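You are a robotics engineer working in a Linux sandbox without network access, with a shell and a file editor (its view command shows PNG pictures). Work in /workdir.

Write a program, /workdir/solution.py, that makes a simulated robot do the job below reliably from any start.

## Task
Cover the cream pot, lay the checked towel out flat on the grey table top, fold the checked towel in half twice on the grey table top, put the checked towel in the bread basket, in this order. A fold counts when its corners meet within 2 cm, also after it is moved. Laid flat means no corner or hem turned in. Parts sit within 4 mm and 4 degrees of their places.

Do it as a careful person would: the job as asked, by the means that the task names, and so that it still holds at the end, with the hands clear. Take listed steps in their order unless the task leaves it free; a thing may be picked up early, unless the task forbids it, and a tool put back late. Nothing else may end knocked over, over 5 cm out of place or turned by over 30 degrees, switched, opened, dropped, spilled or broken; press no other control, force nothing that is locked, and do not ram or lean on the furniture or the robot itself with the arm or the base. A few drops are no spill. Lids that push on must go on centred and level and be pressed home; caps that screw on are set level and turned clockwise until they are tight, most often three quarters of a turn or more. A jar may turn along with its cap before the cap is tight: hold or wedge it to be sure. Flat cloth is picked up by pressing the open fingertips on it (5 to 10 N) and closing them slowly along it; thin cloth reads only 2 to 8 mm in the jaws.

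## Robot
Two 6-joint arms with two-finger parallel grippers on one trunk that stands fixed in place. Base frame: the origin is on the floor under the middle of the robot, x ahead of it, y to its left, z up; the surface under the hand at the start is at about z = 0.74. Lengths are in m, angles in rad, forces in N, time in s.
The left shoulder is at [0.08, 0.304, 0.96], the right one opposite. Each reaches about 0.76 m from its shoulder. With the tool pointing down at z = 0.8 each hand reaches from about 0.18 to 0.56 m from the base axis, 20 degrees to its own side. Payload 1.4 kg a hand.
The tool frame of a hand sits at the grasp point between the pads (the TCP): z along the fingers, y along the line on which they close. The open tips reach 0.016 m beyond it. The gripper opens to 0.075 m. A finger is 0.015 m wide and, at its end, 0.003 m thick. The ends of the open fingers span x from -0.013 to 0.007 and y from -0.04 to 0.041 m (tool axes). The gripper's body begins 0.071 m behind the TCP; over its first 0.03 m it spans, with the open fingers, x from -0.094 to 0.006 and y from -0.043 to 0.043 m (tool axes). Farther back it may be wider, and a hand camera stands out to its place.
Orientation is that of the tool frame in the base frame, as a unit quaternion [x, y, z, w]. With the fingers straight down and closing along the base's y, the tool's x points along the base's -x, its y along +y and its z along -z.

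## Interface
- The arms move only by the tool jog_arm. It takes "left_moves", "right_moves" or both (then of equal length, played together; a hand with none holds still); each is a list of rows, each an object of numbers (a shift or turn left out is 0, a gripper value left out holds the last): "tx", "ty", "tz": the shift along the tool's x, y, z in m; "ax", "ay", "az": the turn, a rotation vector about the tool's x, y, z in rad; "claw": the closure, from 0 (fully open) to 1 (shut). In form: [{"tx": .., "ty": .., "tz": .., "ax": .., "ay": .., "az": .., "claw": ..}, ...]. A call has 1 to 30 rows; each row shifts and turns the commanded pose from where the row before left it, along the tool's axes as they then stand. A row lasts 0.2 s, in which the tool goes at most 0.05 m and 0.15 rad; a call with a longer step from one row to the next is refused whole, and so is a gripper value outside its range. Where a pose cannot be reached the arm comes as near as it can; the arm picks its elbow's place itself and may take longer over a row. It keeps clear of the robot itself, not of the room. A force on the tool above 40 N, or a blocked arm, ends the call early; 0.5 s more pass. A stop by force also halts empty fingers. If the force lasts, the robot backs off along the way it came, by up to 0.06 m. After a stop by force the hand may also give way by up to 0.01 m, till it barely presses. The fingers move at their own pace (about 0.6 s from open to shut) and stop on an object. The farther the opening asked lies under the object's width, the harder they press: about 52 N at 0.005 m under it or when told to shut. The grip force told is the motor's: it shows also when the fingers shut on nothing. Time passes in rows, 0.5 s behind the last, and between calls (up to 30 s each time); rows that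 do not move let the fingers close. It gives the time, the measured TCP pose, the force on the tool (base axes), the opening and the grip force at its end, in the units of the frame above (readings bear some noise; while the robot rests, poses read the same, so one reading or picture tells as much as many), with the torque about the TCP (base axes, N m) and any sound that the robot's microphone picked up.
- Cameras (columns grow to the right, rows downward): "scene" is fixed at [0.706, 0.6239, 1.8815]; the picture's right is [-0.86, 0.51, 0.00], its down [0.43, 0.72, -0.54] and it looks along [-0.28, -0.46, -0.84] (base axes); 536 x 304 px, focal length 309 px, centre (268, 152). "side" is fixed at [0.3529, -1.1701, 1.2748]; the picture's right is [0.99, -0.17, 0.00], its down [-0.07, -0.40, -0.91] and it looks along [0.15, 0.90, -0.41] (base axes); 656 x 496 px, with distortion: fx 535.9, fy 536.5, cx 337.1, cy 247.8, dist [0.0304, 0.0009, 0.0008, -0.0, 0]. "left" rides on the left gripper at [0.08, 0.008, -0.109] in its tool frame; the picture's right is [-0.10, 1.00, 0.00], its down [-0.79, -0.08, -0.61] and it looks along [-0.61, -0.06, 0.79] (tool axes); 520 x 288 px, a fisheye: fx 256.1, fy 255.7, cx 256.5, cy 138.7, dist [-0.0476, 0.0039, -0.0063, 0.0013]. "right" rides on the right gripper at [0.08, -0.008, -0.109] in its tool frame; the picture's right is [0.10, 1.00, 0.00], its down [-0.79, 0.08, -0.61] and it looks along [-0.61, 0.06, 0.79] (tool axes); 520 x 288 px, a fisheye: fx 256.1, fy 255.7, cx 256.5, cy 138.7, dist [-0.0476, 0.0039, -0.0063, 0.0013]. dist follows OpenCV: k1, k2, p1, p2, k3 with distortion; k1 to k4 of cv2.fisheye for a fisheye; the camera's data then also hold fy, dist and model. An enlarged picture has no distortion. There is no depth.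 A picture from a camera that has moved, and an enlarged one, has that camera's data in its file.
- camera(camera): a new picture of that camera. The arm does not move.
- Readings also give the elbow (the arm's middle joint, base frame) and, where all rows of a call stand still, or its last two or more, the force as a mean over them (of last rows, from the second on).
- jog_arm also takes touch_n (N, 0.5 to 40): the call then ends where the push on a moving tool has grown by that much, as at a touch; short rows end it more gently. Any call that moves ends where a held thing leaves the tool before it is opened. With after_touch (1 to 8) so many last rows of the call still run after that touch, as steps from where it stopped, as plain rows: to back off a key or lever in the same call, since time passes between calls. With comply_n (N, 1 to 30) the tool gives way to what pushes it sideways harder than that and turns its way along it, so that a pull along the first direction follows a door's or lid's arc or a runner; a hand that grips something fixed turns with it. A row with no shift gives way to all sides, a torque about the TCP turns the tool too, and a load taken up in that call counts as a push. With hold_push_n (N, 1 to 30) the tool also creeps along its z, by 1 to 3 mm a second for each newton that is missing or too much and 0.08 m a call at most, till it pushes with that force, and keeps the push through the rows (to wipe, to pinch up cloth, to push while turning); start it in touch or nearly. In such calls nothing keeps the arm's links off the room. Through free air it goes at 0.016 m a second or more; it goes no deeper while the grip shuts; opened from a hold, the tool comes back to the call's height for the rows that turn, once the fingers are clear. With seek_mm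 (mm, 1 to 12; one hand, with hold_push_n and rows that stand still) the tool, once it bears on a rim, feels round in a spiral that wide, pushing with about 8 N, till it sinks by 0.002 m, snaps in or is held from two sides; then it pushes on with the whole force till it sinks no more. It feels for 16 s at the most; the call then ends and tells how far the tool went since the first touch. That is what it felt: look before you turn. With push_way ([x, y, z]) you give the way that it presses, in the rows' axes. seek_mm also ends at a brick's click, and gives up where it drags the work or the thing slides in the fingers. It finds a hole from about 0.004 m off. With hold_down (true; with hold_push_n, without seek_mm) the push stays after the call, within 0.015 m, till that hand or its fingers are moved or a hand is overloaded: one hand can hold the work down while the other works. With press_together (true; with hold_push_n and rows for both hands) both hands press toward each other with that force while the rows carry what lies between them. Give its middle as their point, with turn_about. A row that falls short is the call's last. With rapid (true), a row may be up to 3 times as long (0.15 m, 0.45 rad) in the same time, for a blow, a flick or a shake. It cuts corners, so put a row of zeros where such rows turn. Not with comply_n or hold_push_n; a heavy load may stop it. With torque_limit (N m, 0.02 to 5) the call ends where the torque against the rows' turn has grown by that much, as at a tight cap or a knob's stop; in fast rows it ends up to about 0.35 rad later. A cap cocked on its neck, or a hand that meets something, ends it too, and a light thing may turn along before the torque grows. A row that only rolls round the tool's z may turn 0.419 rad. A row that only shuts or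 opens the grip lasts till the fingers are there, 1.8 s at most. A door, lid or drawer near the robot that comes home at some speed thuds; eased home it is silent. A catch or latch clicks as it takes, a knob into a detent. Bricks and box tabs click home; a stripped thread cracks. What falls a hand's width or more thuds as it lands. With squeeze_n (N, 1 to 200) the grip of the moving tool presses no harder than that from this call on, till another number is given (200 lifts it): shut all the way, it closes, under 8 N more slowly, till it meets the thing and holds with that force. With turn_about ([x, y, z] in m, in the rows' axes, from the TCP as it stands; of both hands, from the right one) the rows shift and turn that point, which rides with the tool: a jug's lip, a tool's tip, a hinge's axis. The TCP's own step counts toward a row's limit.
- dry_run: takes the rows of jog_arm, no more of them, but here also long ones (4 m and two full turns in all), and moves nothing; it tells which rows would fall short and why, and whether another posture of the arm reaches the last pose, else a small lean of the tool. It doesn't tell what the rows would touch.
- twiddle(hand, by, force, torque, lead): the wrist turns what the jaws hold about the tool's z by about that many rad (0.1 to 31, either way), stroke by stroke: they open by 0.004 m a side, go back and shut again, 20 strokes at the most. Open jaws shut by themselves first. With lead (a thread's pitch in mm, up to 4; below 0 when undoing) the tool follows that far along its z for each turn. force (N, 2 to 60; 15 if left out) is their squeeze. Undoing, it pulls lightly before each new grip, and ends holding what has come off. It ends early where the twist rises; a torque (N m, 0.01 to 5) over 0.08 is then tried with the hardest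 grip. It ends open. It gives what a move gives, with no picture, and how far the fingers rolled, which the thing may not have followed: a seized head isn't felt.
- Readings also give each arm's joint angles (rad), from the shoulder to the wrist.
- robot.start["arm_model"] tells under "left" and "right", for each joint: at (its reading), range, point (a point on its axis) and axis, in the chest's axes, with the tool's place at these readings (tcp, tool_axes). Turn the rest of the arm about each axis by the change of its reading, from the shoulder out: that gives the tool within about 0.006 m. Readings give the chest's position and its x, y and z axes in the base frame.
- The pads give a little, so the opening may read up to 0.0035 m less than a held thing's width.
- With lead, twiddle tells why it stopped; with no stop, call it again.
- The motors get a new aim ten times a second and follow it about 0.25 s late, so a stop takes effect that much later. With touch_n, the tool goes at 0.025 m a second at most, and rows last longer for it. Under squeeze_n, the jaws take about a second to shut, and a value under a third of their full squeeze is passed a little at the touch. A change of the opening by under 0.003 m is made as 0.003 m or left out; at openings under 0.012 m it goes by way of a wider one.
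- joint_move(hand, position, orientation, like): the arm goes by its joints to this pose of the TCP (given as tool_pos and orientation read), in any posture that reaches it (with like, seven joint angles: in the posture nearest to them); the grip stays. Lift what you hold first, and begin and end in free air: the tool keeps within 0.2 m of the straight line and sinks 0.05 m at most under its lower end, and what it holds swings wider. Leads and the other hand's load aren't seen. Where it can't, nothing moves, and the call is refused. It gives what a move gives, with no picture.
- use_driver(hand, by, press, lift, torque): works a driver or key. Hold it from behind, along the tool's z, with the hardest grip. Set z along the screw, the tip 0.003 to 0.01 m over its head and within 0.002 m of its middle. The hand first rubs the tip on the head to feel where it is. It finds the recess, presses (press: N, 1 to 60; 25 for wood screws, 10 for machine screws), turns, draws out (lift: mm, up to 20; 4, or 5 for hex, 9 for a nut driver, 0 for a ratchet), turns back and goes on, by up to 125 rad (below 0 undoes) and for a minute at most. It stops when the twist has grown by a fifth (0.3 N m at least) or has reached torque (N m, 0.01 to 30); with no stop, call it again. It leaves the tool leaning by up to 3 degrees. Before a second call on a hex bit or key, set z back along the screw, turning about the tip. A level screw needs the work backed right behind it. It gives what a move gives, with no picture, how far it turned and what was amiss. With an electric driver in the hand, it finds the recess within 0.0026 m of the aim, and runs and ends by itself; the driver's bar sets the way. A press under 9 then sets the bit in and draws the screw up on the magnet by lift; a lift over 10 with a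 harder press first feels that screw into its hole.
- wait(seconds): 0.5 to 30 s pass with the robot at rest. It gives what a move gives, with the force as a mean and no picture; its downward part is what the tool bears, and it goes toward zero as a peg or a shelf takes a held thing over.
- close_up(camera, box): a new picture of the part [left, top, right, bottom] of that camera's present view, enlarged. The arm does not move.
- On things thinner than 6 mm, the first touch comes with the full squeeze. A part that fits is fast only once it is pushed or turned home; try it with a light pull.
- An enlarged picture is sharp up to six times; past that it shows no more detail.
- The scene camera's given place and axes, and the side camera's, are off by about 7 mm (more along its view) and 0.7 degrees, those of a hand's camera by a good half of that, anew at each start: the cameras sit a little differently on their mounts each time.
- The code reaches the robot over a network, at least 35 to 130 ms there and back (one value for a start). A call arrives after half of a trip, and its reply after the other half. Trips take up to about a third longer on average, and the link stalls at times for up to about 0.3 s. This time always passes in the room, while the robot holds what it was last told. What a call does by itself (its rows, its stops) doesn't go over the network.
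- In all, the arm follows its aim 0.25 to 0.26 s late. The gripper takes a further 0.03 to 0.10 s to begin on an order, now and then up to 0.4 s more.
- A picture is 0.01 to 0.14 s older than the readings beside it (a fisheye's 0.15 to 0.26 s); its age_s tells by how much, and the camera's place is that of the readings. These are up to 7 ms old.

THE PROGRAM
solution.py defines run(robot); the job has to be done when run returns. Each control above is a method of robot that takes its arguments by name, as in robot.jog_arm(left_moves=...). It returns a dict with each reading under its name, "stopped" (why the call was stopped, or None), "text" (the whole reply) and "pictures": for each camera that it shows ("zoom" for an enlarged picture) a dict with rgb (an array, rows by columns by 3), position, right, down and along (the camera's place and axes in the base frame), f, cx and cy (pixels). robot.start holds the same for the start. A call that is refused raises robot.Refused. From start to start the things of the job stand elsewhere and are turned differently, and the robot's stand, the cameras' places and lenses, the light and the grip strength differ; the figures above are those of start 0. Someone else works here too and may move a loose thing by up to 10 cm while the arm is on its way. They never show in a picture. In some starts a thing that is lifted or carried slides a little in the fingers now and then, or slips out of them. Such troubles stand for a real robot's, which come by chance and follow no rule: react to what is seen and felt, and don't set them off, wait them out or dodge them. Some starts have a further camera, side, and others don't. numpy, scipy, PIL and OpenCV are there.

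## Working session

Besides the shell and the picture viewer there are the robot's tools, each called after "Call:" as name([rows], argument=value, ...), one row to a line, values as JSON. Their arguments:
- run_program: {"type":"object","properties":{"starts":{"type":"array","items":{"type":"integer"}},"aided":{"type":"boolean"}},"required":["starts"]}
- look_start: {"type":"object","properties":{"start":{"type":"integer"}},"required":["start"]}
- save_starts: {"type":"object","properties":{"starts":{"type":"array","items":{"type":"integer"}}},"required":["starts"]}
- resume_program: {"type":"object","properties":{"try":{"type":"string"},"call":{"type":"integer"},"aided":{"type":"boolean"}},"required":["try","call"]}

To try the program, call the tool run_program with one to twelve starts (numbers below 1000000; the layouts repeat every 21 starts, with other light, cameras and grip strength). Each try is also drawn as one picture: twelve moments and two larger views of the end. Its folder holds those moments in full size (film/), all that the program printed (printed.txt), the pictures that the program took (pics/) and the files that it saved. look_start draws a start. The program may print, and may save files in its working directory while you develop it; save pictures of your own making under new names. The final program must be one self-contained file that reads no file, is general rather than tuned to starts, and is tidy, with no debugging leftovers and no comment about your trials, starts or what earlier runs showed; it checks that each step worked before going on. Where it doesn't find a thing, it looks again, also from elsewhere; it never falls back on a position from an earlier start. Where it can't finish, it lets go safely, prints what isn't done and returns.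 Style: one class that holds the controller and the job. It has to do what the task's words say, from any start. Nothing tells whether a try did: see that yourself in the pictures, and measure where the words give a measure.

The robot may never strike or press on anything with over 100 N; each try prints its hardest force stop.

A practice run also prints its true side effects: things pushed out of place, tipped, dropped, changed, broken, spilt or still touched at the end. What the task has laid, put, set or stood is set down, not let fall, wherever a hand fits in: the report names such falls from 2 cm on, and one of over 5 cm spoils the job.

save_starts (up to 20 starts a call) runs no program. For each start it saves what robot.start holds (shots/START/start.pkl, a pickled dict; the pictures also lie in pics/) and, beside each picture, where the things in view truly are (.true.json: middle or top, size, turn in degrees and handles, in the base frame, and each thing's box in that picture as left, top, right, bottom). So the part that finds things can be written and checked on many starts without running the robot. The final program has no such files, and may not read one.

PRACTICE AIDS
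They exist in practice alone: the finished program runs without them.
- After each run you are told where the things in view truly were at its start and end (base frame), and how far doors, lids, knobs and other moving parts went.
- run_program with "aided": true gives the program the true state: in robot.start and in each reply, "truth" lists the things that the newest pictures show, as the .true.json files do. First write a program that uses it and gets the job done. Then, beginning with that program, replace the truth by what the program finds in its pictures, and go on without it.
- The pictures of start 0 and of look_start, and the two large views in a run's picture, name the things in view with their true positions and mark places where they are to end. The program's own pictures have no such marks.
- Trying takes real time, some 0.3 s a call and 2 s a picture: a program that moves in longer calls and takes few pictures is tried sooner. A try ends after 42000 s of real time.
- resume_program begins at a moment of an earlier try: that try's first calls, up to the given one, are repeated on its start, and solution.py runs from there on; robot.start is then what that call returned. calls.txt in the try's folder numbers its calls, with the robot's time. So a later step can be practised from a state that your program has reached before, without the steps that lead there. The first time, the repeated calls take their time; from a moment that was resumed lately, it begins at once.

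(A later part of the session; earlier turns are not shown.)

View /workdir/tmp/m.png

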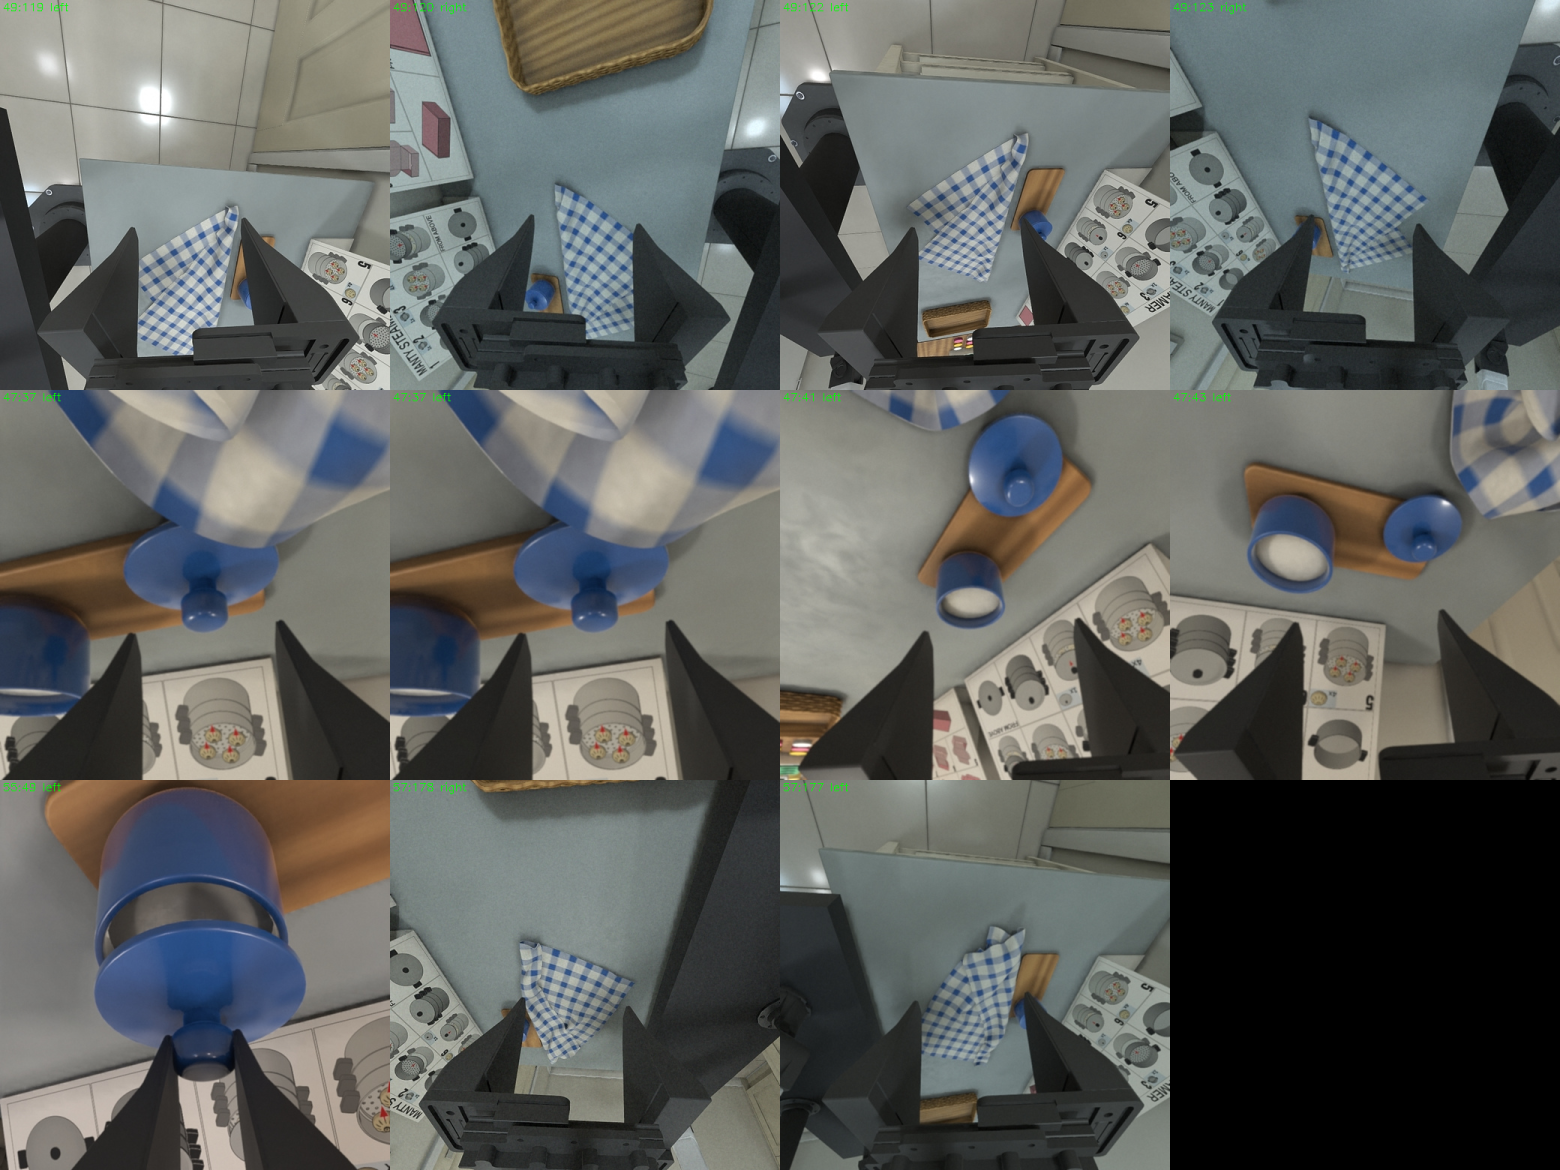

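```bash
cd /workdir && ls && wc -l src/*.py && cat src/00_head.py src/10_motion.py
```

```text
__pycache__
build.sh
dev.py
mont.py
pics
runs
shots
solution.py
src
src_010
src_013
src_015
src_old
start0
tmp
  199 src/00_head.py
  174 src/10_motion.py
  136 src/20_camera.py
  136 src/25_things.py
  106 src/30_sight.py
  138 src/35_lid.py
  256 src/40_towel.py
  102 src/50_fold.py
   42 src/devtail.py
 1289 total
"""Cover the cream pot, lay the towel out flat, fold it twice and put it in the bread basket.

A place of a hand is six numbers: x, y, z of its fingertips, the heading (the way its camera
faces, seen from above) and the lean of the fingers toward that heading and to the left of it.
"""
import itertools
from types import SimpleNamespace

import cv2
import numpy as np
from scipy import ndimage
from scipy.optimize import least_squares
from scipy.spatial.transform import Rotation

HANDS = ("left", "right")
OTHER = {"left": "right", "right": "left"}
SIDE = {"left": 1.0, "right": -1.0}
UP = np.array([0.0, 0.0, 1.0])

# The robot.
SHOULDER = {"left": np.array([0.06, 0.3, 0.96]), "right": np.array([0.06, -0.3, 0.96])}
SHOULDER_OUT, UPPER_ARM, FOREARM, FOREARM_BEND, WRIST = 0.02, 0.264, 0.2522, 0.2402, 0.074
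WRIST_TO_TCP = np.array([0.044, 0.0, 0.1663])
JOINT_LOW = np.array([-2.4, -1.4, 0.78, -1.42, -1.4, -1.95])
JOINT_HIGH = np.array([2.4, 1.95, 2.95, 1.42, 1.4, 1.95])
POINTING_DOWN = np.diag([-1.0, 1.0, -1.0])
FULL_OPENING = 0.075
FINGERTIP = np.array([0.003, 0.0, 0.016])
BULGES = np.array([[0.085, 0.0, -0.16], [0.085, 0.0, -0.11], [0.0, 0.06, -0.055], [0.0, -0.06, -0.055], [-0.044, 0.0, -0.24]])
UNDERSIDE = np.array([[x, y, z] for x, z in ((-0.094, -0.071), (-0.06, -0.065), (-0.03, -0.025), (0.0, -0.071), (0.1, -0.11))
                      for y in (-0.04, 0.0, 0.04)])
TRUNK_FRONT, TRUNK_TOP = 0.18, 0.93
WIDE_BOX = [90, 0, 430, 200]
FINGER_PEAKS = np.array([[0.0055, -0.0397, 0.016], [0.0055, 0.0397, 0.016]])

# The things.
TABLE_Z = 0.74
TOWEL_LONG, TOWEL_SHORT = 0.47, 0.33
INSET, RIDGE = 0.021, 0.033
HEAP_HANG, CORNER_HANG, LEAST_SPAN, LANE = 0.41, 0.555, 0.37, -0.17
BASKET_HALF, BASKET_TOP = np.array([0.1525, 0.1175]), 0.785
TABLE_HALF, BOARD_HALF = np.array([0.345, 0.595]), np.array([0.047, 0.095])
SIGNS = np.array([[1, 1], [1, -1], [-1, -1], [-1, 1]])

# The pot and its lid: rings of (radius, height) from where the two meet. A pose is x, y, z and two tilts.
POT = ((0.0365, -0.05), (0.037, -0.002), (0.036, 0.0))
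LID = ((0.029, -0.007), (0.037, 0.0005), (0.0368, 0.0025), (0.011, 0.027), (0.0085, 0.03))
LID_ON_POT = POT[:1] + LID[1:]
LID_IN_HAND = ((0.011, 0.03), (0.0305, -0.007), *LID[1:3])
POT_RIM, KNOB = 0.803, 0.023

# The map of the table: a grid of points in the base frame.
CELL = 0.002
GRID = np.stack(np.meshgrid(np.arange(0, 1, CELL), np.arange(-1, 1, CELL), indexing="ij"), -1)


def turn(vector):
    """Rotation matrix of a rotation vector."""
    return cv2.Rodrigues(np.asarray(vector, float))[0]


def turn_between(first, second):
    """Rotation vector, in the axes of the first orientation, that leads to the second."""
    return Rotation.from_matrix(first.T @ second).as_rotvec()


def norm(vectors):
    return np.linalg.norm(vectors, axis=-1)


def unit(vectors):
    return vectors / (norm(vectors)[..., None] + 1e-12)


def bearing(vector):
    return np.arctan2(vector[1], vector[0])


def way(angle):
    return np.array([np.cos(angle), np.sin(angle)])


def wrap(angle):
    return (angle + np.pi) % (2 * np.pi) - np.pi


def at_height(points, z):
    points = np.asarray(points, float)[..., :2]
    return np.concatenate([points, np.full(points.shape[:-1] + (1,), z)], -1)


def across(vector):
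    return np.array([-vector[1], vector[0]])


def place_at(point, height, heading, lean=0.0, cant=0.0):
    """The place at some height over a point of the table."""
    return np.r_[point[:2], TABLE_Z + height, heading, lean, cant]


def shifted(place, step=(0, 0), rise=0.0):
    return place + np.r_[step, rise, 0, 0, 0]


def axes_at(place):
    return turn(place[3] * UP) @ turn([place[5], -place[4], 0]) @ POINTING_DOWN


def round_body(shape, pose):
    """Points on the rings of a round thing."""
    ring = way(np.linspace(0, 2 * np.pi, 48, endpoint=False)).T
    return pose[:3] + np.array([at_height(radius * ring, z) for radius, z in shape]) @ turn([*pose[3:], 0]).T


def silhouette(view, points):
    """The pixels of a view that a convex thing with these points covers."""
    pixels = project(view, points).reshape(-1, 2).clip(-3000, 3000).astype(np.int32)
    return cv2.fillConvexPoly(np.zeros(view["rgb"].shape[:2], np.uint8), cv2.convexHull(pixels), 1) > 0


def disc(radius):
    """A round window on the map."""
    return cv2.getStructuringElement(cv2.MORPH_ELLIPSE, (2 * round(radius / CELL) + 1,) * 2)


def on_map(values, points):
    return ndimage.map_coordinates(values, np.moveaxis((points - GRID[0, 0]) / CELL, -1, 0), order=0)


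def tool_pose(hand, joints):
    """Forward kinematics: position and axes of the tool."""
    swing, shoulder, elbow, pitch, sideways, roll = joints
    slopes = np.array([shoulder, shoulder + elbow - FOREARM_BEND, shoulder + elbow + pitch])
    links = np.array([UPPER_ARM, FOREARM, WRIST])
    plane = turn(swing * UP)
    axes = plane @ turn([0, slopes[2], 0]) @ turn([-sideways, 0, 0]) @ turn(roll * UP)
    wrist = plane @ [SHOULDER_OUT + links @ np.sin(slopes), 0, links @ np.cos(slopes)]
    return SHOULDER[hand] + wrist + axes @ WRIST_TO_TCP, axes


def joint_angles(hand, position, axes):
    """Inverse kinematics; beyond its reach the arm comes out straight."""
    wrist = position - axes @ WRIST_TO_TCP - SHOULDER[hand]
    swing = bearing(wrist)
    local = turn(-swing * UP) @ axes
    slope = np.arctan2(local[0, 2], local[2, 2]) % (2 * np.pi)
    unrolled = np.array([np.cos(slope), 0, -np.sin(slope)]) @ local
    out = np.hypot(*wrist[:2]) - SHOULDER_OUT - WRIST * np.sin(slope)
    high = wrist[2] - WRIST * np.cos(slope)
    bend = np.arccos(np.clip((out**2 + high**2 - UPPER_ARM**2 - FOREARM**2) / (2 * UPPER_ARM * FOREARM), -1, 1))
    shoulder = np.arctan2(out, high) - np.arctan2(FOREARM * np.sin(bend), UPPER_ARM + FOREARM * np.cos(bend))
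    elbow = bend + FOREARM_BEND
    return np.array([swing, shoulder, elbow, slope - shoulder - elbow,
                     np.arcsin(np.clip(local[1, 2], -1, 1)), -bearing(unrolled)])


def project(view, points):
    """Pixels at which points of the room appear in a view; points behind it land far outside."""
    x, y, z = np.moveaxis((np.asarray(points, float) - view["position"]) @ view["axes"], -1, 0)
    if view.get("model") == "fisheye":
        radius = np.hypot(x, y) + 1e-9
        angle = np.minimum(np.arctan2(radius, z), 1.4)
        scale = angle * np.polyval([*view["dist"][::-1], 1], angle**2) / radius
    else:
        scale = 1 / np.maximum(z, 1e-3)
    return np.stack([view["cx"] + view["f"] * x * scale, view["cy"] + view.get("fy", view["f"]) * y * scale], -1) - 0.5


def sight_lines(view, pixels):
    """Unit directions, in the camera's axes, in which pixels look."""
    flat = (np.asarray(pixels, float) + 0.5 - [view["cx"], view["cy"]]) / [view["f"], view.get("fy", view["f"])]
    radius = norm(flat)[..., None]
    angle = np.arctan(radius)
    if view.get("model") == "fisheye":
        for _ in range(8):
            angle = radius / np.polyval([*view["dist"][::-1], 1], angle**2)
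    return np.concatenate([unit(flat) * np.sin(angle), np.cos(angle)], -1)


class TowelJob:
    """The controller of both arms and the job that it does with them."""

    def __init__(self, robot):
        self.robot = robot
        self.state = robot.start
        self.joint_error = {hand: np.zeros(6) for hand in HANDS}
        self.base_error = {hand: np.zeros(3) for hand in HANDS}
        self.aimed = {hand: self.reading(hand) for hand in HANDS}
        self.place = {hand: np.r_[position + axes @ FINGERTIP, bearing(-axes[:, 0]), 0, 0]
                      for hand, (position, axes) in self.aimed.items()}
        self.table_middle, self.table_turn, self.centre = None, 0.0, 0.0
        self.pot = self.lid = self.basket = self.basket_edge = self.board_edge = None
        self.told_mount, self.mount, self.backward, self.likeness = {}, {}, {}, {}
        for hand, (position, axes) in self.aimed.items():
            picture = robot.start["pictures"][hand]
            self.told_mount[hand] = self.mount[hand] = (
                (picture["position"] - position) @ axes,
                axes.T @ np.c_[picture["right"], picture["down"], picture["along"]])

    def reading(self, hand):
        return (np.array(self.state[hand + "_tool_pos"]),
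                Rotation.from_quat(self.state[hand + "_orientation"]).as_matrix())

    def opening(self, hand):
        return self.state[hand + "_grip_width"]

    def corrected(self, hand, position, axes, sign=1):
        """The true pose for a reading of the tool or, with sign -1, the reading for a true pose."""
        shift = self.base_error[hand]
        joints = joint_angles(hand, position - shift * (sign < 0), axes)
        moved, axes = tool_pose(hand, joints + sign * self.joint_error[hand])
        return position + moved - tool_pose(hand, joints)[0] + sign * shift, axes

    def pose(self, hand):
        return self.corrected(hand, *self.reading(hand))

    def fingertips(self, hand):
        position, axes = self.pose(hand)
        return position + axes @ FINGERTIP

    def in_reach(self, hand, point, axes):
        """Whether the fingertips can be at a point with the joints in range and the hand clear of things."""
        position = point - axes @ FINGERTIP - self.base_error[hand]
        joints = joint_angles(hand, position, axes) - self.joint_error[hand]
        bulges = position + BULGES @ axes.T
        underside = np.maximum(point, [-9, -9, TABLE_Z]) + (UNDERSIDE - FINGERTIP) @ axes.T
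        return bool((joints > JOINT_LOW).all() and (joints < JOINT_HIGH).all()
                    and (bulges[:, 0] + np.maximum(bulges[:, 2] - TRUNK_TOP, 0) > TRUNK_FRONT).all()
                    and (underside[:, 2] > self.skyline(underside)).all())

    def skyline(self, points):
        """How high the covered pot and the basket's rim stand at some points, with a margin."""
        heights = np.zeros(len(points))
        if self.pot is not None and self.covered():
            heights = np.interp(norm(points[:, :2] - self.pot[:2]), [0.025, 0.05, 0.07], [0.845, 0.822, 0.7])
        if self.basket is not None:
            heights = np.maximum(heights, (abs(self.off_basket(points)) < 0.02) * (BASKET_TOP + 0.005))
        return heights

    def off_basket(self, points):
        """How far points lie outside the basket's rim, seen from above."""
        along = way(self.basket[2])
        return (abs((points[..., :2] - self.basket[:2]) @ np.c_[along, across(along)]) - BASKET_HALF).max(-1)

    def orientation(self, hand, place, slack=2.0):
        """The tool's axes at a place, tilted by up to slack outward or toward the trunk as the reach needs."""
        axes = axes_at(place)
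        outward = np.r_[way(bearing(place[:2] - SHOULDER[hand][:2]) - np.pi / 2), 0]
        for extra in np.arange(0, slack + 0.01, 0.025):
            for tilted in (turn(outward * extra) @ axes, turn([0, min(extra, 0.8), 0]) @ axes):
                if self.in_reach(hand, place[:3], tilted):
                    return tilted
        return None

    def tilt_needed(self, hand, place):
        axes = self.orientation(hand, place)
        return np.inf if axes is None else np.arccos(np.clip(-axes[2, 2], -1, 1))

    def command(self, hand, place):
        """The reading of the tool that puts the hand at a place or, too near the trunk, a little ahead of it."""
        for ahead in np.arange(6) * 0.01:
            axes = self.orientation(hand, shifted(place, (ahead, 0)))
            if axes is not None:
                return self.corrected(hand, place[:3] + [ahead, 0, 0] - axes @ FINGERTIP, axes, -1)
        raise RuntimeError(f"the {hand} hand cannot reach {place[:3].round(2)}")

    def move(self, routes, pace=0.048, claw=None, rest=0, **options):
        """Take one or both hands, in step, along lists of places."""
        routes = {hand: np.vstack([self.place[hand], route]) for hand, route in routes.items()}
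        legs = np.diff(list(routes.values()), axis=1)
        counts = np.maximum(norm(legs[..., :3]) / pace, norm(legs[..., 3:]) / max(0.135, 2.8 * pace)).max(0).astype(int) + 1
        marks = np.concatenate([leg + np.arange(1, count + 1) / count for leg, count in enumerate(counts)])
        paths = {}
        for hand, route in routes.items():
            places = np.array([np.interp(marks, range(len(route)), column) for column in route.T]).T
            paths[hand] = [self.command(hand, place) for place in places]
            paths[hand] += paths[hand][-1:] * rest
        for hand, route in routes.items():
            self.place[hand] = route[-1].copy()
        self.follow(paths, claw, **options)

    def follow(self, paths, claw=None, **options):
        """Send poses, in terms of the readings, as rows; claw is one closure or one for each pose."""
        count = len(next(iter(paths.values())))
        claws = [None] * count if claw is None else np.broadcast_to(claw, count)
        rows, stride = {hand: [] for hand in paths}, 3 if options.get("rapid") else 1
        for index in range(count):
            steps = {hand: (path[index][0] - self.aimed[hand][0], turn_between(self.aimed[hand][1], path[index][1]))
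                     for hand, path in paths.items()}
            parts = int(max(max(norm(shift) / 0.0498, norm(spin) / 0.148) for shift, spin in steps.values()) / stride) + 1
            for hand, (shift, spin) in steps.items():
                for part in range(parts):
                    step = np.r_[shift @ self.aimed[hand][1] @ turn(spin * part / parts), spin] / parts
                    row = dict(zip(("tx", "ty", "tz", "ax", "ay", "az"), step.round(6).tolist()))
                    rows[hand].append(row if claws[index] is None else {**row, "claw": float(claws[index])})
                self.aimed[hand] = paths[hand][index]
        for first in range(0, len(rows[hand]), 30):
            self.state = self.robot.jog_arm(**{hand + "_moves": rows[hand][first:first + 30] for hand in rows}, **options)
            if self.state["stopped"] or "out of reach" in self.state["text"]:
                for hand in paths:
                    self.take_stock(hand)
                raise RuntimeError(f"a move fell short ({self.state['stopped'] or 'out of reach'})")
        for hand in paths:
            if self.place[hand][2] > TABLE_Z:
                self.track(hand)

    def take_stock(self, hand):
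        """Start anew from where a hand has come to rest."""
        axes = self.pose(hand)[1]
        outward = bearing(self.fingertips(hand)[:2] - SHOULDER[hand][:2])
        heading = outward + wrap(bearing(axes[:, 1]) - np.pi / 2 - outward)
        self.aimed[hand] = self.reading(hand)
        self.place[hand] = np.r_[self.fingertips(hand), heading, np.arctan2(axes[:2, 2] @ way(heading), -axes[2, 2]), 0]

    def track(self, hand):
        """Draw the believed command toward the reading: sag and pressing set the two apart unseen."""
        position, axes = self.reading(hand)
        shift, spin = self.aimed[hand][0] - position, turn_between(axes, self.aimed[hand][1])
        self.aimed[hand] = (position + np.clip(0.8 * shift, -0.005, 0.005), axes @ turn(np.clip(0.8 * spin, -0.02, 0.02)))

    def settle(self, hands, within=0.002, tries=3):
        """Make up for the joints' friction till the hands are at their places."""
        for _ in range(tries):
            paths = {}
            for hand in hands:
                wanted, (position, axes) = self.command(hand, self.place[hand]), self.reading(hand)
                if norm(wanted[0] - position) > within:
                    paths[hand] = [(self.aimed[hand][0] + wanted[0] - position,
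                                    wanted[1] @ axes.T @ self.aimed[hand][1])] * 2
            if not paths:
                return
            self.follow(paths)

    def lower(self, steps, **options):
        """Take hands down by a step each in short rows, keeping what settling has made up."""
        shares = np.linspace(0, 1, int(max(map(norm, steps.values())) / 0.012) + 2)[1:]
        paths = {}
        for hand, step in steps.items():
            position, axes = self.aimed[hand]
            self.place[hand][:3] += step
            paths[hand] = [(position + share * step, axes) for share in shares]
        self.follow(paths, **options)

    def lift(self, hands, height, **options):
        self.move({hand: [shifted(self.place[hand], rise=height)] for hand in hands}, **options)

    def grip(self, hands, width, **options):
        self.follow({hand: [self.aimed[hand]] for hand in hands}, 1 - width / FULL_OPENING, **options)

    def spot(self, ahead, aside):
        """A point on the table, measured from its middle away from the robot and to the left."""
        return self.table_middle + ahead * way(self.table_turn) + aside * across(way(self.table_turn))

    def on_table(self, points):
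        """The reverse of spot."""
        return (points[..., :2] - self.table_middle) @ np.c_[way(self.table_turn), across(way(self.table_turn))]

    def station(self, hand, ahead, aside, height, heading=None, lean=0.0):
        """A place over the table; with no heading the hand faces away from its shoulder."""
        point = self.spot(ahead, aside)
        heading = bearing(point - SHOULDER[hand][:2]) if heading is None else self.table_turn + heading
        return place_at(point, height, heading, lean)

    def park(self, hand):
        """Take an empty hand up and out of the other's way."""
        aside = place_at([0.3, 0.42 * SIDE[hand]], 0.28, 0.3 * SIDE[hand], 0.2)
        if norm(self.place[hand] - aside) > 0.001:
            self.move({hand: [self.raised(hand), aside]}, claw=0)

    def raised(self, hand):
        """The place over a hand at which it is clear of everything on the table."""
        return shifted(self.place[hand], rise=max(TABLE_Z + 0.13 - self.place[hand][2], 0))
```

```bash
cd /workdir && cat src/20_camera.py src/25_things.py
```

```text
    # ------------------------------------------------------------------ cameras and their calibration

    def view_of(self, camera, picture):
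        """A picture with its camera's pose, corrected if the camera rides on a hand."""
        view = dict(picture, camera=camera, axes=np.c_[picture["right"], picture["down"], picture["along"]])
        if camera in HANDS:
            offset, tilt = self.told_mount[camera]
            axes = Rotation.from_matrix(view["axes"] @ tilt.T).as_matrix()
            view.update(reading=(view["position"] - axes @ offset, axes), opening=self.opening(camera))
            self.locate(view)
        return view

    def locate(self, view):
        position, axes = view["tool"] = self.corrected(view["camera"], *view["reading"])
        offset, tilt = self.mount[view["camera"]]
        view.update(position=position + axes @ offset, axes=axes @ tilt)

    def look(self, camera, box=None):
        if box is None:
            return self.view_of(camera, self.robot.camera(camera=camera)["pictures"][camera])
        return self.view_of(camera, self.robot.close_up(camera=camera, box=box)["pictures"]["zoom"])

    def look_at(self, hand, point, radius):
        """A hand's enlarged picture of what lies within a radius of a point."""
        view = dict(self.robot.start["pictures"][hand], camera=hand, reading=self.reading(hand))
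        self.locate(view)
        size = np.array(view["rgb"].shape[1::-1])
        middle, half = np.clip(project(view, point[:3]), 0, size), radius * view["f"] / norm(point[:3] - view["position"])
        return self.look(hand, np.clip([middle - half, middle + half], 0, size).astype(int).ravel().tolist())

    def regard(self, hand, point, distance, swing=0.0):
        """Point the fingers at something from a distance, so that the camera sees it clear of them."""
        for lean in np.arange(0, 1, 0.05):
            place = np.r_[point[:3], bearing(point[:2] - SHOULDER[hand][:2]) + swing, lean, 0]
            place[:3] -= distance * axes_at(place)[:, 2]
            if self.orientation(hand, place, 0.1) is not None:
                break
        self.move({hand: [self.raised(hand), place]}, claw=0, rest=2)

    @staticmethod
    def gripper_in(views):
        """What stays dark in all of a hand's views: its own gripper and the rim of the lens."""
        light = np.percentile([view["rgb"].max(2) for view in views], 80, axis=0)
        return light < 0.62 * np.median(light[:90, 130:390])

    @staticmethod
    def finger_peaks(gripper):
        """The two pixels at which the open fingers end."""
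        labels = ndimage.label(gripper)[0]
        rows, columns = np.nonzero(labels[:200, 120:400] == np.bincount(labels[gripper]).argmax())
        peaks = []
        for half in (columns < 140, columns >= 140):
            top = half & (rows <= rows[half].min() + 1)
            peaks.append([120 + columns[top].mean(), rows[half].min() - 0.5])
        return np.array(peaks)

    @staticmethod
    def matches(views, grippers):
        """Rows of two views' numbers and their sight lines to one and the same feature."""
        sift = cv2.SIFT_create(900, contrastThreshold=0.015)
        features = []
        for view in views:
            grey = cv2.resize(cv2.cvtColor(view["rgb"], cv2.COLOR_RGB2GRAY), None, fx=2, fy=2, interpolation=cv2.INTER_CUBIC)
            free = ~ndimage.binary_dilation(grippers[view["camera"]], iterations=5)
            points, marks = sift.detectAndCompute(grey, cv2.resize(free.astype(np.uint8), None, fx=2, fy=2))
            pixels = (np.array([point.pt for point in points]) - 0.75) / 2
            features.append((sight_lines(view, pixels), np.sqrt(marks / marks.sum(1, keepdims=True))))
        rows = []
        for first, second in itertools.combinations(range(len(views)), 2):
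            (lines, marks), (other_lines, other_marks) = features[first], features[second]
            unlike = 1 - marks @ other_marks.T
            best, two = unlike.argmin(1), np.partition(unlike, 1, axis=1)
            sure = np.flatnonzero((two[:, 0] < 0.52 * two[:, 1]) & (unlike.argmin(0)[best] == np.arange(len(best))))
            if len(sure) >= 8:
                rows += [np.r_[first, second, lines[k], other_lines[best[k]]] for k in sure[::len(sure) // 60 + 1]]
        return np.array(rows).reshape(-1, 8)

    def calibrate(self, views):
        """Fit the joints' zero errors and the cameras' mounts so that sight lines to a feature meet.

        Returns the number of features that agree in the end.
        """
        own = {hand: [view for view in views if view["camera"] == hand] for hand in HANDS}
        grippers = {hand: self.gripper_in(own[hand]) for hand in HANDS}
        peaks = {hand: self.finger_peaks(grippers[hand]) for hand in HANDS}
        pairs = self.matches(views, grippers)
        first, second = pairs[:, :2].astype(int).T
        spread = np.r_[0.005, 0.01, 0.01, 0.05, 0.05, 0.05, [0.02] * 3, [0.003] * 3, [0.005] * 3]

        def misses(guess):
            for hand, errors in zip(HANDS, guess.reshape(2, -1) * spread):
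                self.joint_error[hand], self.base_error[hand] = errors[:6], errors[6:9]
                self.mount[hand] = self.told_mount[hand][0] + errors[9:12], self.told_mount[hand][1] @ turn(errors[12:])
            for view in views:
                self.locate(view)
            places, axes = (np.array([view[key] for view in views]) for key in ("position", "axes"))
            one = np.einsum("nij,nj->ni", axes[first], pairs[:, 2:5])
            two = np.einsum("nij,nj->ni", axes[second], pairs[:, 5:8])
            base = unit(places[second] - places[first])
            across = np.cross(base, one)
            return (across * two).sum(1) / np.hypot(norm(across), norm(np.cross(base, two))) * views[0]["f"]

        def cost(guess, scale):
            miss = misses(guess)
            terms = [0.6 * np.sign(miss) * np.sqrt(np.log1p((miss / scale)**2)), guess]
            for hand in HANDS:
                view = own[hand][0]
                seen = project(view, view["tool"][0] + FINGER_PEAKS @ view["tool"][1].T) - peaks[hand]
                drift = np.mean([view["tool"][0] - view["reading"][0] for view in own[hand]], 0)
                terms += [3 * np.tanh(seen.ravel() / 6) * 2, drift / 0.002]
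            return np.concatenate(terms)

        guess = np.zeros(2 * len(spread))
        for scale in (8, 2, 0.6):
            guess = least_squares(cost, guess, args=(scale,), max_nfev=7).x
        return int((abs(misses(guess)) < 1).sum())

    def survey(self):
        """Look over the table from several postures with both hands, calibrate on these views and find the things."""
        views = []
        for rise in (0, 0.04, 0.08):
            for x, y, z, heading, lean in ((0.33, 0.3, 1.03, 1.2, 0), (0.3, 0.3, 1.06, -0.2, 0.25), (0.43, 0.17, 1.07, -0.5, 0.6),
                                           (0.43, 0.14, 0.93, 0.1, 0.3), (0.41, 0.33, 0.93, -0.7, 0.3), (0.29, 0.22, 0.94, -0.3, 0.35),
                                           (0.33, 0.22, 0.99, 0.1, 0), (0.35, 0.24, 1.02, -1.4, 0)):
                self.move({hand: [[x, (y + rise) * SIDE[hand], z + rise / 2, heading * SIDE[hand], lean, 0]] for hand in HANDS}, claw=0, rest=2)
                views += [self.look(hand) for hand in HANDS]
            agreeing = self.calibrate(views[-32:])
            self.note("calibrated", agreeing)
            shown = views[-16:] + [self.look("scene")]
            self.pot, self.lid = self.blue_things(views[-16:])
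            if agreeing > 150 and self.find_table(shown) and self.find_basket(shown) and self.lid is not None:
                self.find_board(shown)
                self.centre = np.clip(self.on_table(np.array([0.4, 0.0]))[1], 0.26, 0.345)
                return
        raise RuntimeError("the table, the basket or the pot is not to be seen")

    # ------------------------------------------------------------------ finding the table, the basket, the pot and its lid

    @staticmethod
    def blueness(view):
        logs = np.log(cv2.GaussianBlur(view["rgb"].astype(np.float32), (0, 0), 0.8) + 6)
        return logs[..., 2] - logs[..., 0]

    def blue_in(self, view, margin):
        """The pixels that are bluer than the grey things by a margin."""
        blue = self.blueness(view)
        lit = view["rgb"][..., 2] > 0.42 * np.median(view["rgb"][..., 2][abs(blue - 0.1) < 0.25])
        return lit & (blue > np.median(blue[abs(blue - 0.1) < 0.25]) + margin)

    def mapped(self, view, values, height):
        """A picture's values laid on the map at some height, and where the picture shows the map at all."""
        pixels = project(view, at_height(GRID, height)).astype(np.float32)
        seen = cv2.remap(1 - self.hidden(view), pixels, None, cv2.INTER_NEAREST) > 0
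        return cv2.remap(values.astype(np.float32), pixels, None, cv2.INTER_LINEAR, borderMode=cv2.BORDER_REPLICATE), seen

    def find_rectangle(self, views, height, half, belongs, guess, reach):
        """Middle and turn of a rectangle, and how well it shows.

        belongs tells, from 0 to 1, which points are of it, given their blueness and lightness beside the table's.
        """
        votes, weights = 0, 0.2
        for view in views:
            blue, seen = self.mapped(view, self.blueness(view), height)
            light = self.mapped(view, np.log(view["rgb"].mean(2) + 6), height)[0]
            bare = seen & (norm(GRID - [0.5, 0.05]) < 0.2) & (abs(blue - 0.15) < 0.35)
            if bare.sum() > 500:
                weight = seen * (0.3 / norm(at_height(GRID, height) - view["position"]))
                vote = belongs(blue - np.median(blue[bare]), light - np.median(light[bare]))
                # What stands high enlarges a thing in some views, so a vote against counts more.
                weight *= 2 - 1.5 * vote
                votes, weights = votes + weight * (2 * vote - 1), weights + weight
        sides = np.repeat(1j**np.arange(4), 24)
        outline = sides * (1 + 1j * np.tile(np.linspace(-0.85, 0.85, 24), 4))
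        outline = outline.real * half[0] + 1j * outline.imag * half[1]
        best, lever = np.array(guess, float), np.array([1, 1, 1 / max(half)])
        for step in (0.02, 0.005, 0.001):
            blurred = ndimage.gaussian_filter(votes / weights, (0.4 * step + 0.002) / CELL)
            poses = best + np.array(list(itertools.product(*(np.arange(-far, far + 1e-6, size) for far, size in zip(reach, step * lever)))))
            scores = 0
            for sign in (1, -1):
                points = poses[:, :1] + 1j * poses[:, 1:2] + np.exp(1j * poses[:, 2:]) * (outline - sign * (step + 0.004) * sides)
                scores += sign * on_map(blurred, np.stack([points.real, points.imag], -1)).mean(1) / 2
            best, reach = poses[scores.argmax()], 1.2 * step * lever
        return best, scores.max()

    def find_table(self, views):
        pose, shown = self.find_rectangle(views, TABLE_Z, TABLE_HALF, lambda blue, light: np.exp(-(blue / 0.11)**2 - (light / 0.9)**4), [0.6, 0, 0], [0.2, 0.5, 1])
        self.table_middle, self.table_turn = pose[:2], pose[2]
        self.note("table", pose, round(shown, 2))
        return shown > 0.1

    def find_wooden(self, views, height, half, guess, reach):
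        """A wooden rectangle's pose, its corners on the table, and whether it shows."""
        pose, shown = self.find_rectangle(views, height, half, lambda blue, _: np.clip(-2 * blue - 0.3, 0, 1), np.r_[guess, self.table_turn], reach)
        return pose, self.on_table(pose[:2] + (SIGNS * half) @ np.array([way(pose[2]), across(way(pose[2]))])), shown > 0.15

    def find_basket(self, views):
        pose, corners, shows = self.find_wooden(views, BASKET_TOP, BASKET_HALF, self.spot(-0.05, 0), [0.25, 0.5, 0.8])
        self.note("basket", pose, shows)
        if shows:
            self.basket, self.basket_edge = pose, corners[:, 1].max()
        return shows

    def find_board(self, views):
        pose, corners, shows = self.find_wooden(views, TABLE_Z + 0.006, BOARD_HALF, self.pot[:2], [0.06, 0.1, 0.45])
        self.board_edge = corners[:, 0].min() if shows else self.on_table(self.pot)[0] - 0.05
        self.note("board", pose, self.board_edge, shows)

    def agreed(self, views, masks, height, radius):
        """How well the views agree, for each point of the map, that a disc at some height lies within their masks."""
        maps = [self.mapped(view, mask, height) for view, mask in zip(views, masks)]
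        share = sum(values * seen for values, seen in maps) / np.maximum(sum(seen for _, seen in maps), 2)
        return cv2.filter2D(share**2, -1, disc(radius) / disc(radius).sum())

    def blue_things(self, views):
        """Rough poses of the pot and of its lid, from where all views agree on solid blue or on cream within blue."""
        blues = [self.blue_in(view, 0.35) for view in views]
        solids = [blue.astype(np.uint8) for blue in blues]
        for solid in solids:
            for contour in cv2.findContours(solid, cv2.RETR_EXTERNAL, cv2.CHAIN_APPROX_SIMPLE)[0]:
                cv2.fillConvexPoly(solid, cv2.convexHull(contour), 1)
        low, high = (self.agreed(views, solids, height, 0.028) for height in (TABLE_Z + 0.017, POT_RIM - 0.012))
        cream = low * self.agreed(views, [solid & ~blue for solid, blue in zip(solids, blues)], POT_RIM - 0.008, 0.016)
        is_open = cream.max() > 0.15
        best = np.unravel_index((low * high + 3 * is_open * cream).argmax(), low.shape)
        pot = np.r_[GRID[best], POT_RIM, 0, 0]
        if high[best] < 0.15:
            return None, None
        if not is_open:
            return pot, pot.copy()
        others = [solid & ~silhouette(view, round_body(POT, pot)) for view, solid in zip(views, solids)]
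        low = self.agreed(views, others, TABLE_Z + 0.017, 0.028) * (norm(GRID - pot[:2]) > 0.06)
        self.note("blue", pot[:2], GRID.reshape(-1, 2)[low.argmax()], np.array([high[best], cream.max(), low.max()]))
        return pot, np.r_[GRID.reshape(-1, 2)[low.argmax()], TABLE_Z + 0.013, 0, 0] if low.max() > 0.3 else None

    def fit_round(self, views, shape, guess, tilting, rising=0.01, cover=None):
        """Fit a round blue thing to its outlines. Returns its pose and the share of the outlines that fits.

        The first ring shows badly, so an outline counts only where another ring is outermost.
        tilting and rising tell how unsure the guess is; cover holds the points of a thing in front.
        """
        ways = way(np.linspace(0, 2 * np.pi, 48, endpoint=False))
        spread = np.r_[0.02, 0.02, rising, tilting, tilting, [0.002 * (len(views) > 1)] * 3 * len(views)]
        scales = [view["f"] / norm(view["position"] - guess[:3]) for view in views]
        covers = [self.hidden(view) > 0 if cover is None else ndimage.binary_dilation(silhouette(view, cover), iterations=6) for view in views]
        masks = [ndimage.binary_opening(self.blue_in(view, 0.27) & ~covered, iterations=2) for view, covered in zip(views, covers)]

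        def bodies(errors):
            return round_body(shape, guess + (errors * spread)[:5]) + (errors * spread)[5:].reshape(-1, 1, 1, 3)

        def misses(errors):
            return np.concatenate([((project(view, body) @ ways).max((0, 1)) - bound)[usable] / scale
                                   for view, body, scale, (bound, usable) in zip(views, bodies(errors), scales, bounds)])

        def cost(errors, margin):
            miss = misses(errors)
            return np.r_[np.sign(miss) * np.sqrt(np.log1p((6 * miss / margin)**2)), errors]

        errors = np.zeros(len(spread))
        for margin in (0.015, 0.012, 0.008, 0.005, 0.003):
            bounds = []
            for view, mask, covered, body, scale in zip(views, masks, covers, bodies(errors), scales):
                blot = np.argwhere(mask & (ndimage.distance_transform_edt(~silhouette(view, body)) < margin * scale))[:, ::-1]
                if len(blot) < 100:
                    return guess, 0.0
                pixels = project(view, body).reshape(-1, 2)
                outermost = (pixels @ ways).argmax(0)
                in_sight = ndimage.map_coordinates(ndimage.binary_erosion(~covered, iterations=3), pixels[outermost].T[::-1], order=0)
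                bounds.append(((blot @ ways).max(0) + 0.5, in_sight & (outermost >= body.shape[1])))
            errors = least_squares(cost, errors, args=(margin,), max_nfev=15).x
        return guess + (errors * spread)[:5], (abs(misses(errors)) < 0.0012).sum() / max(len(misses(errors)), 14 * len(views))
```

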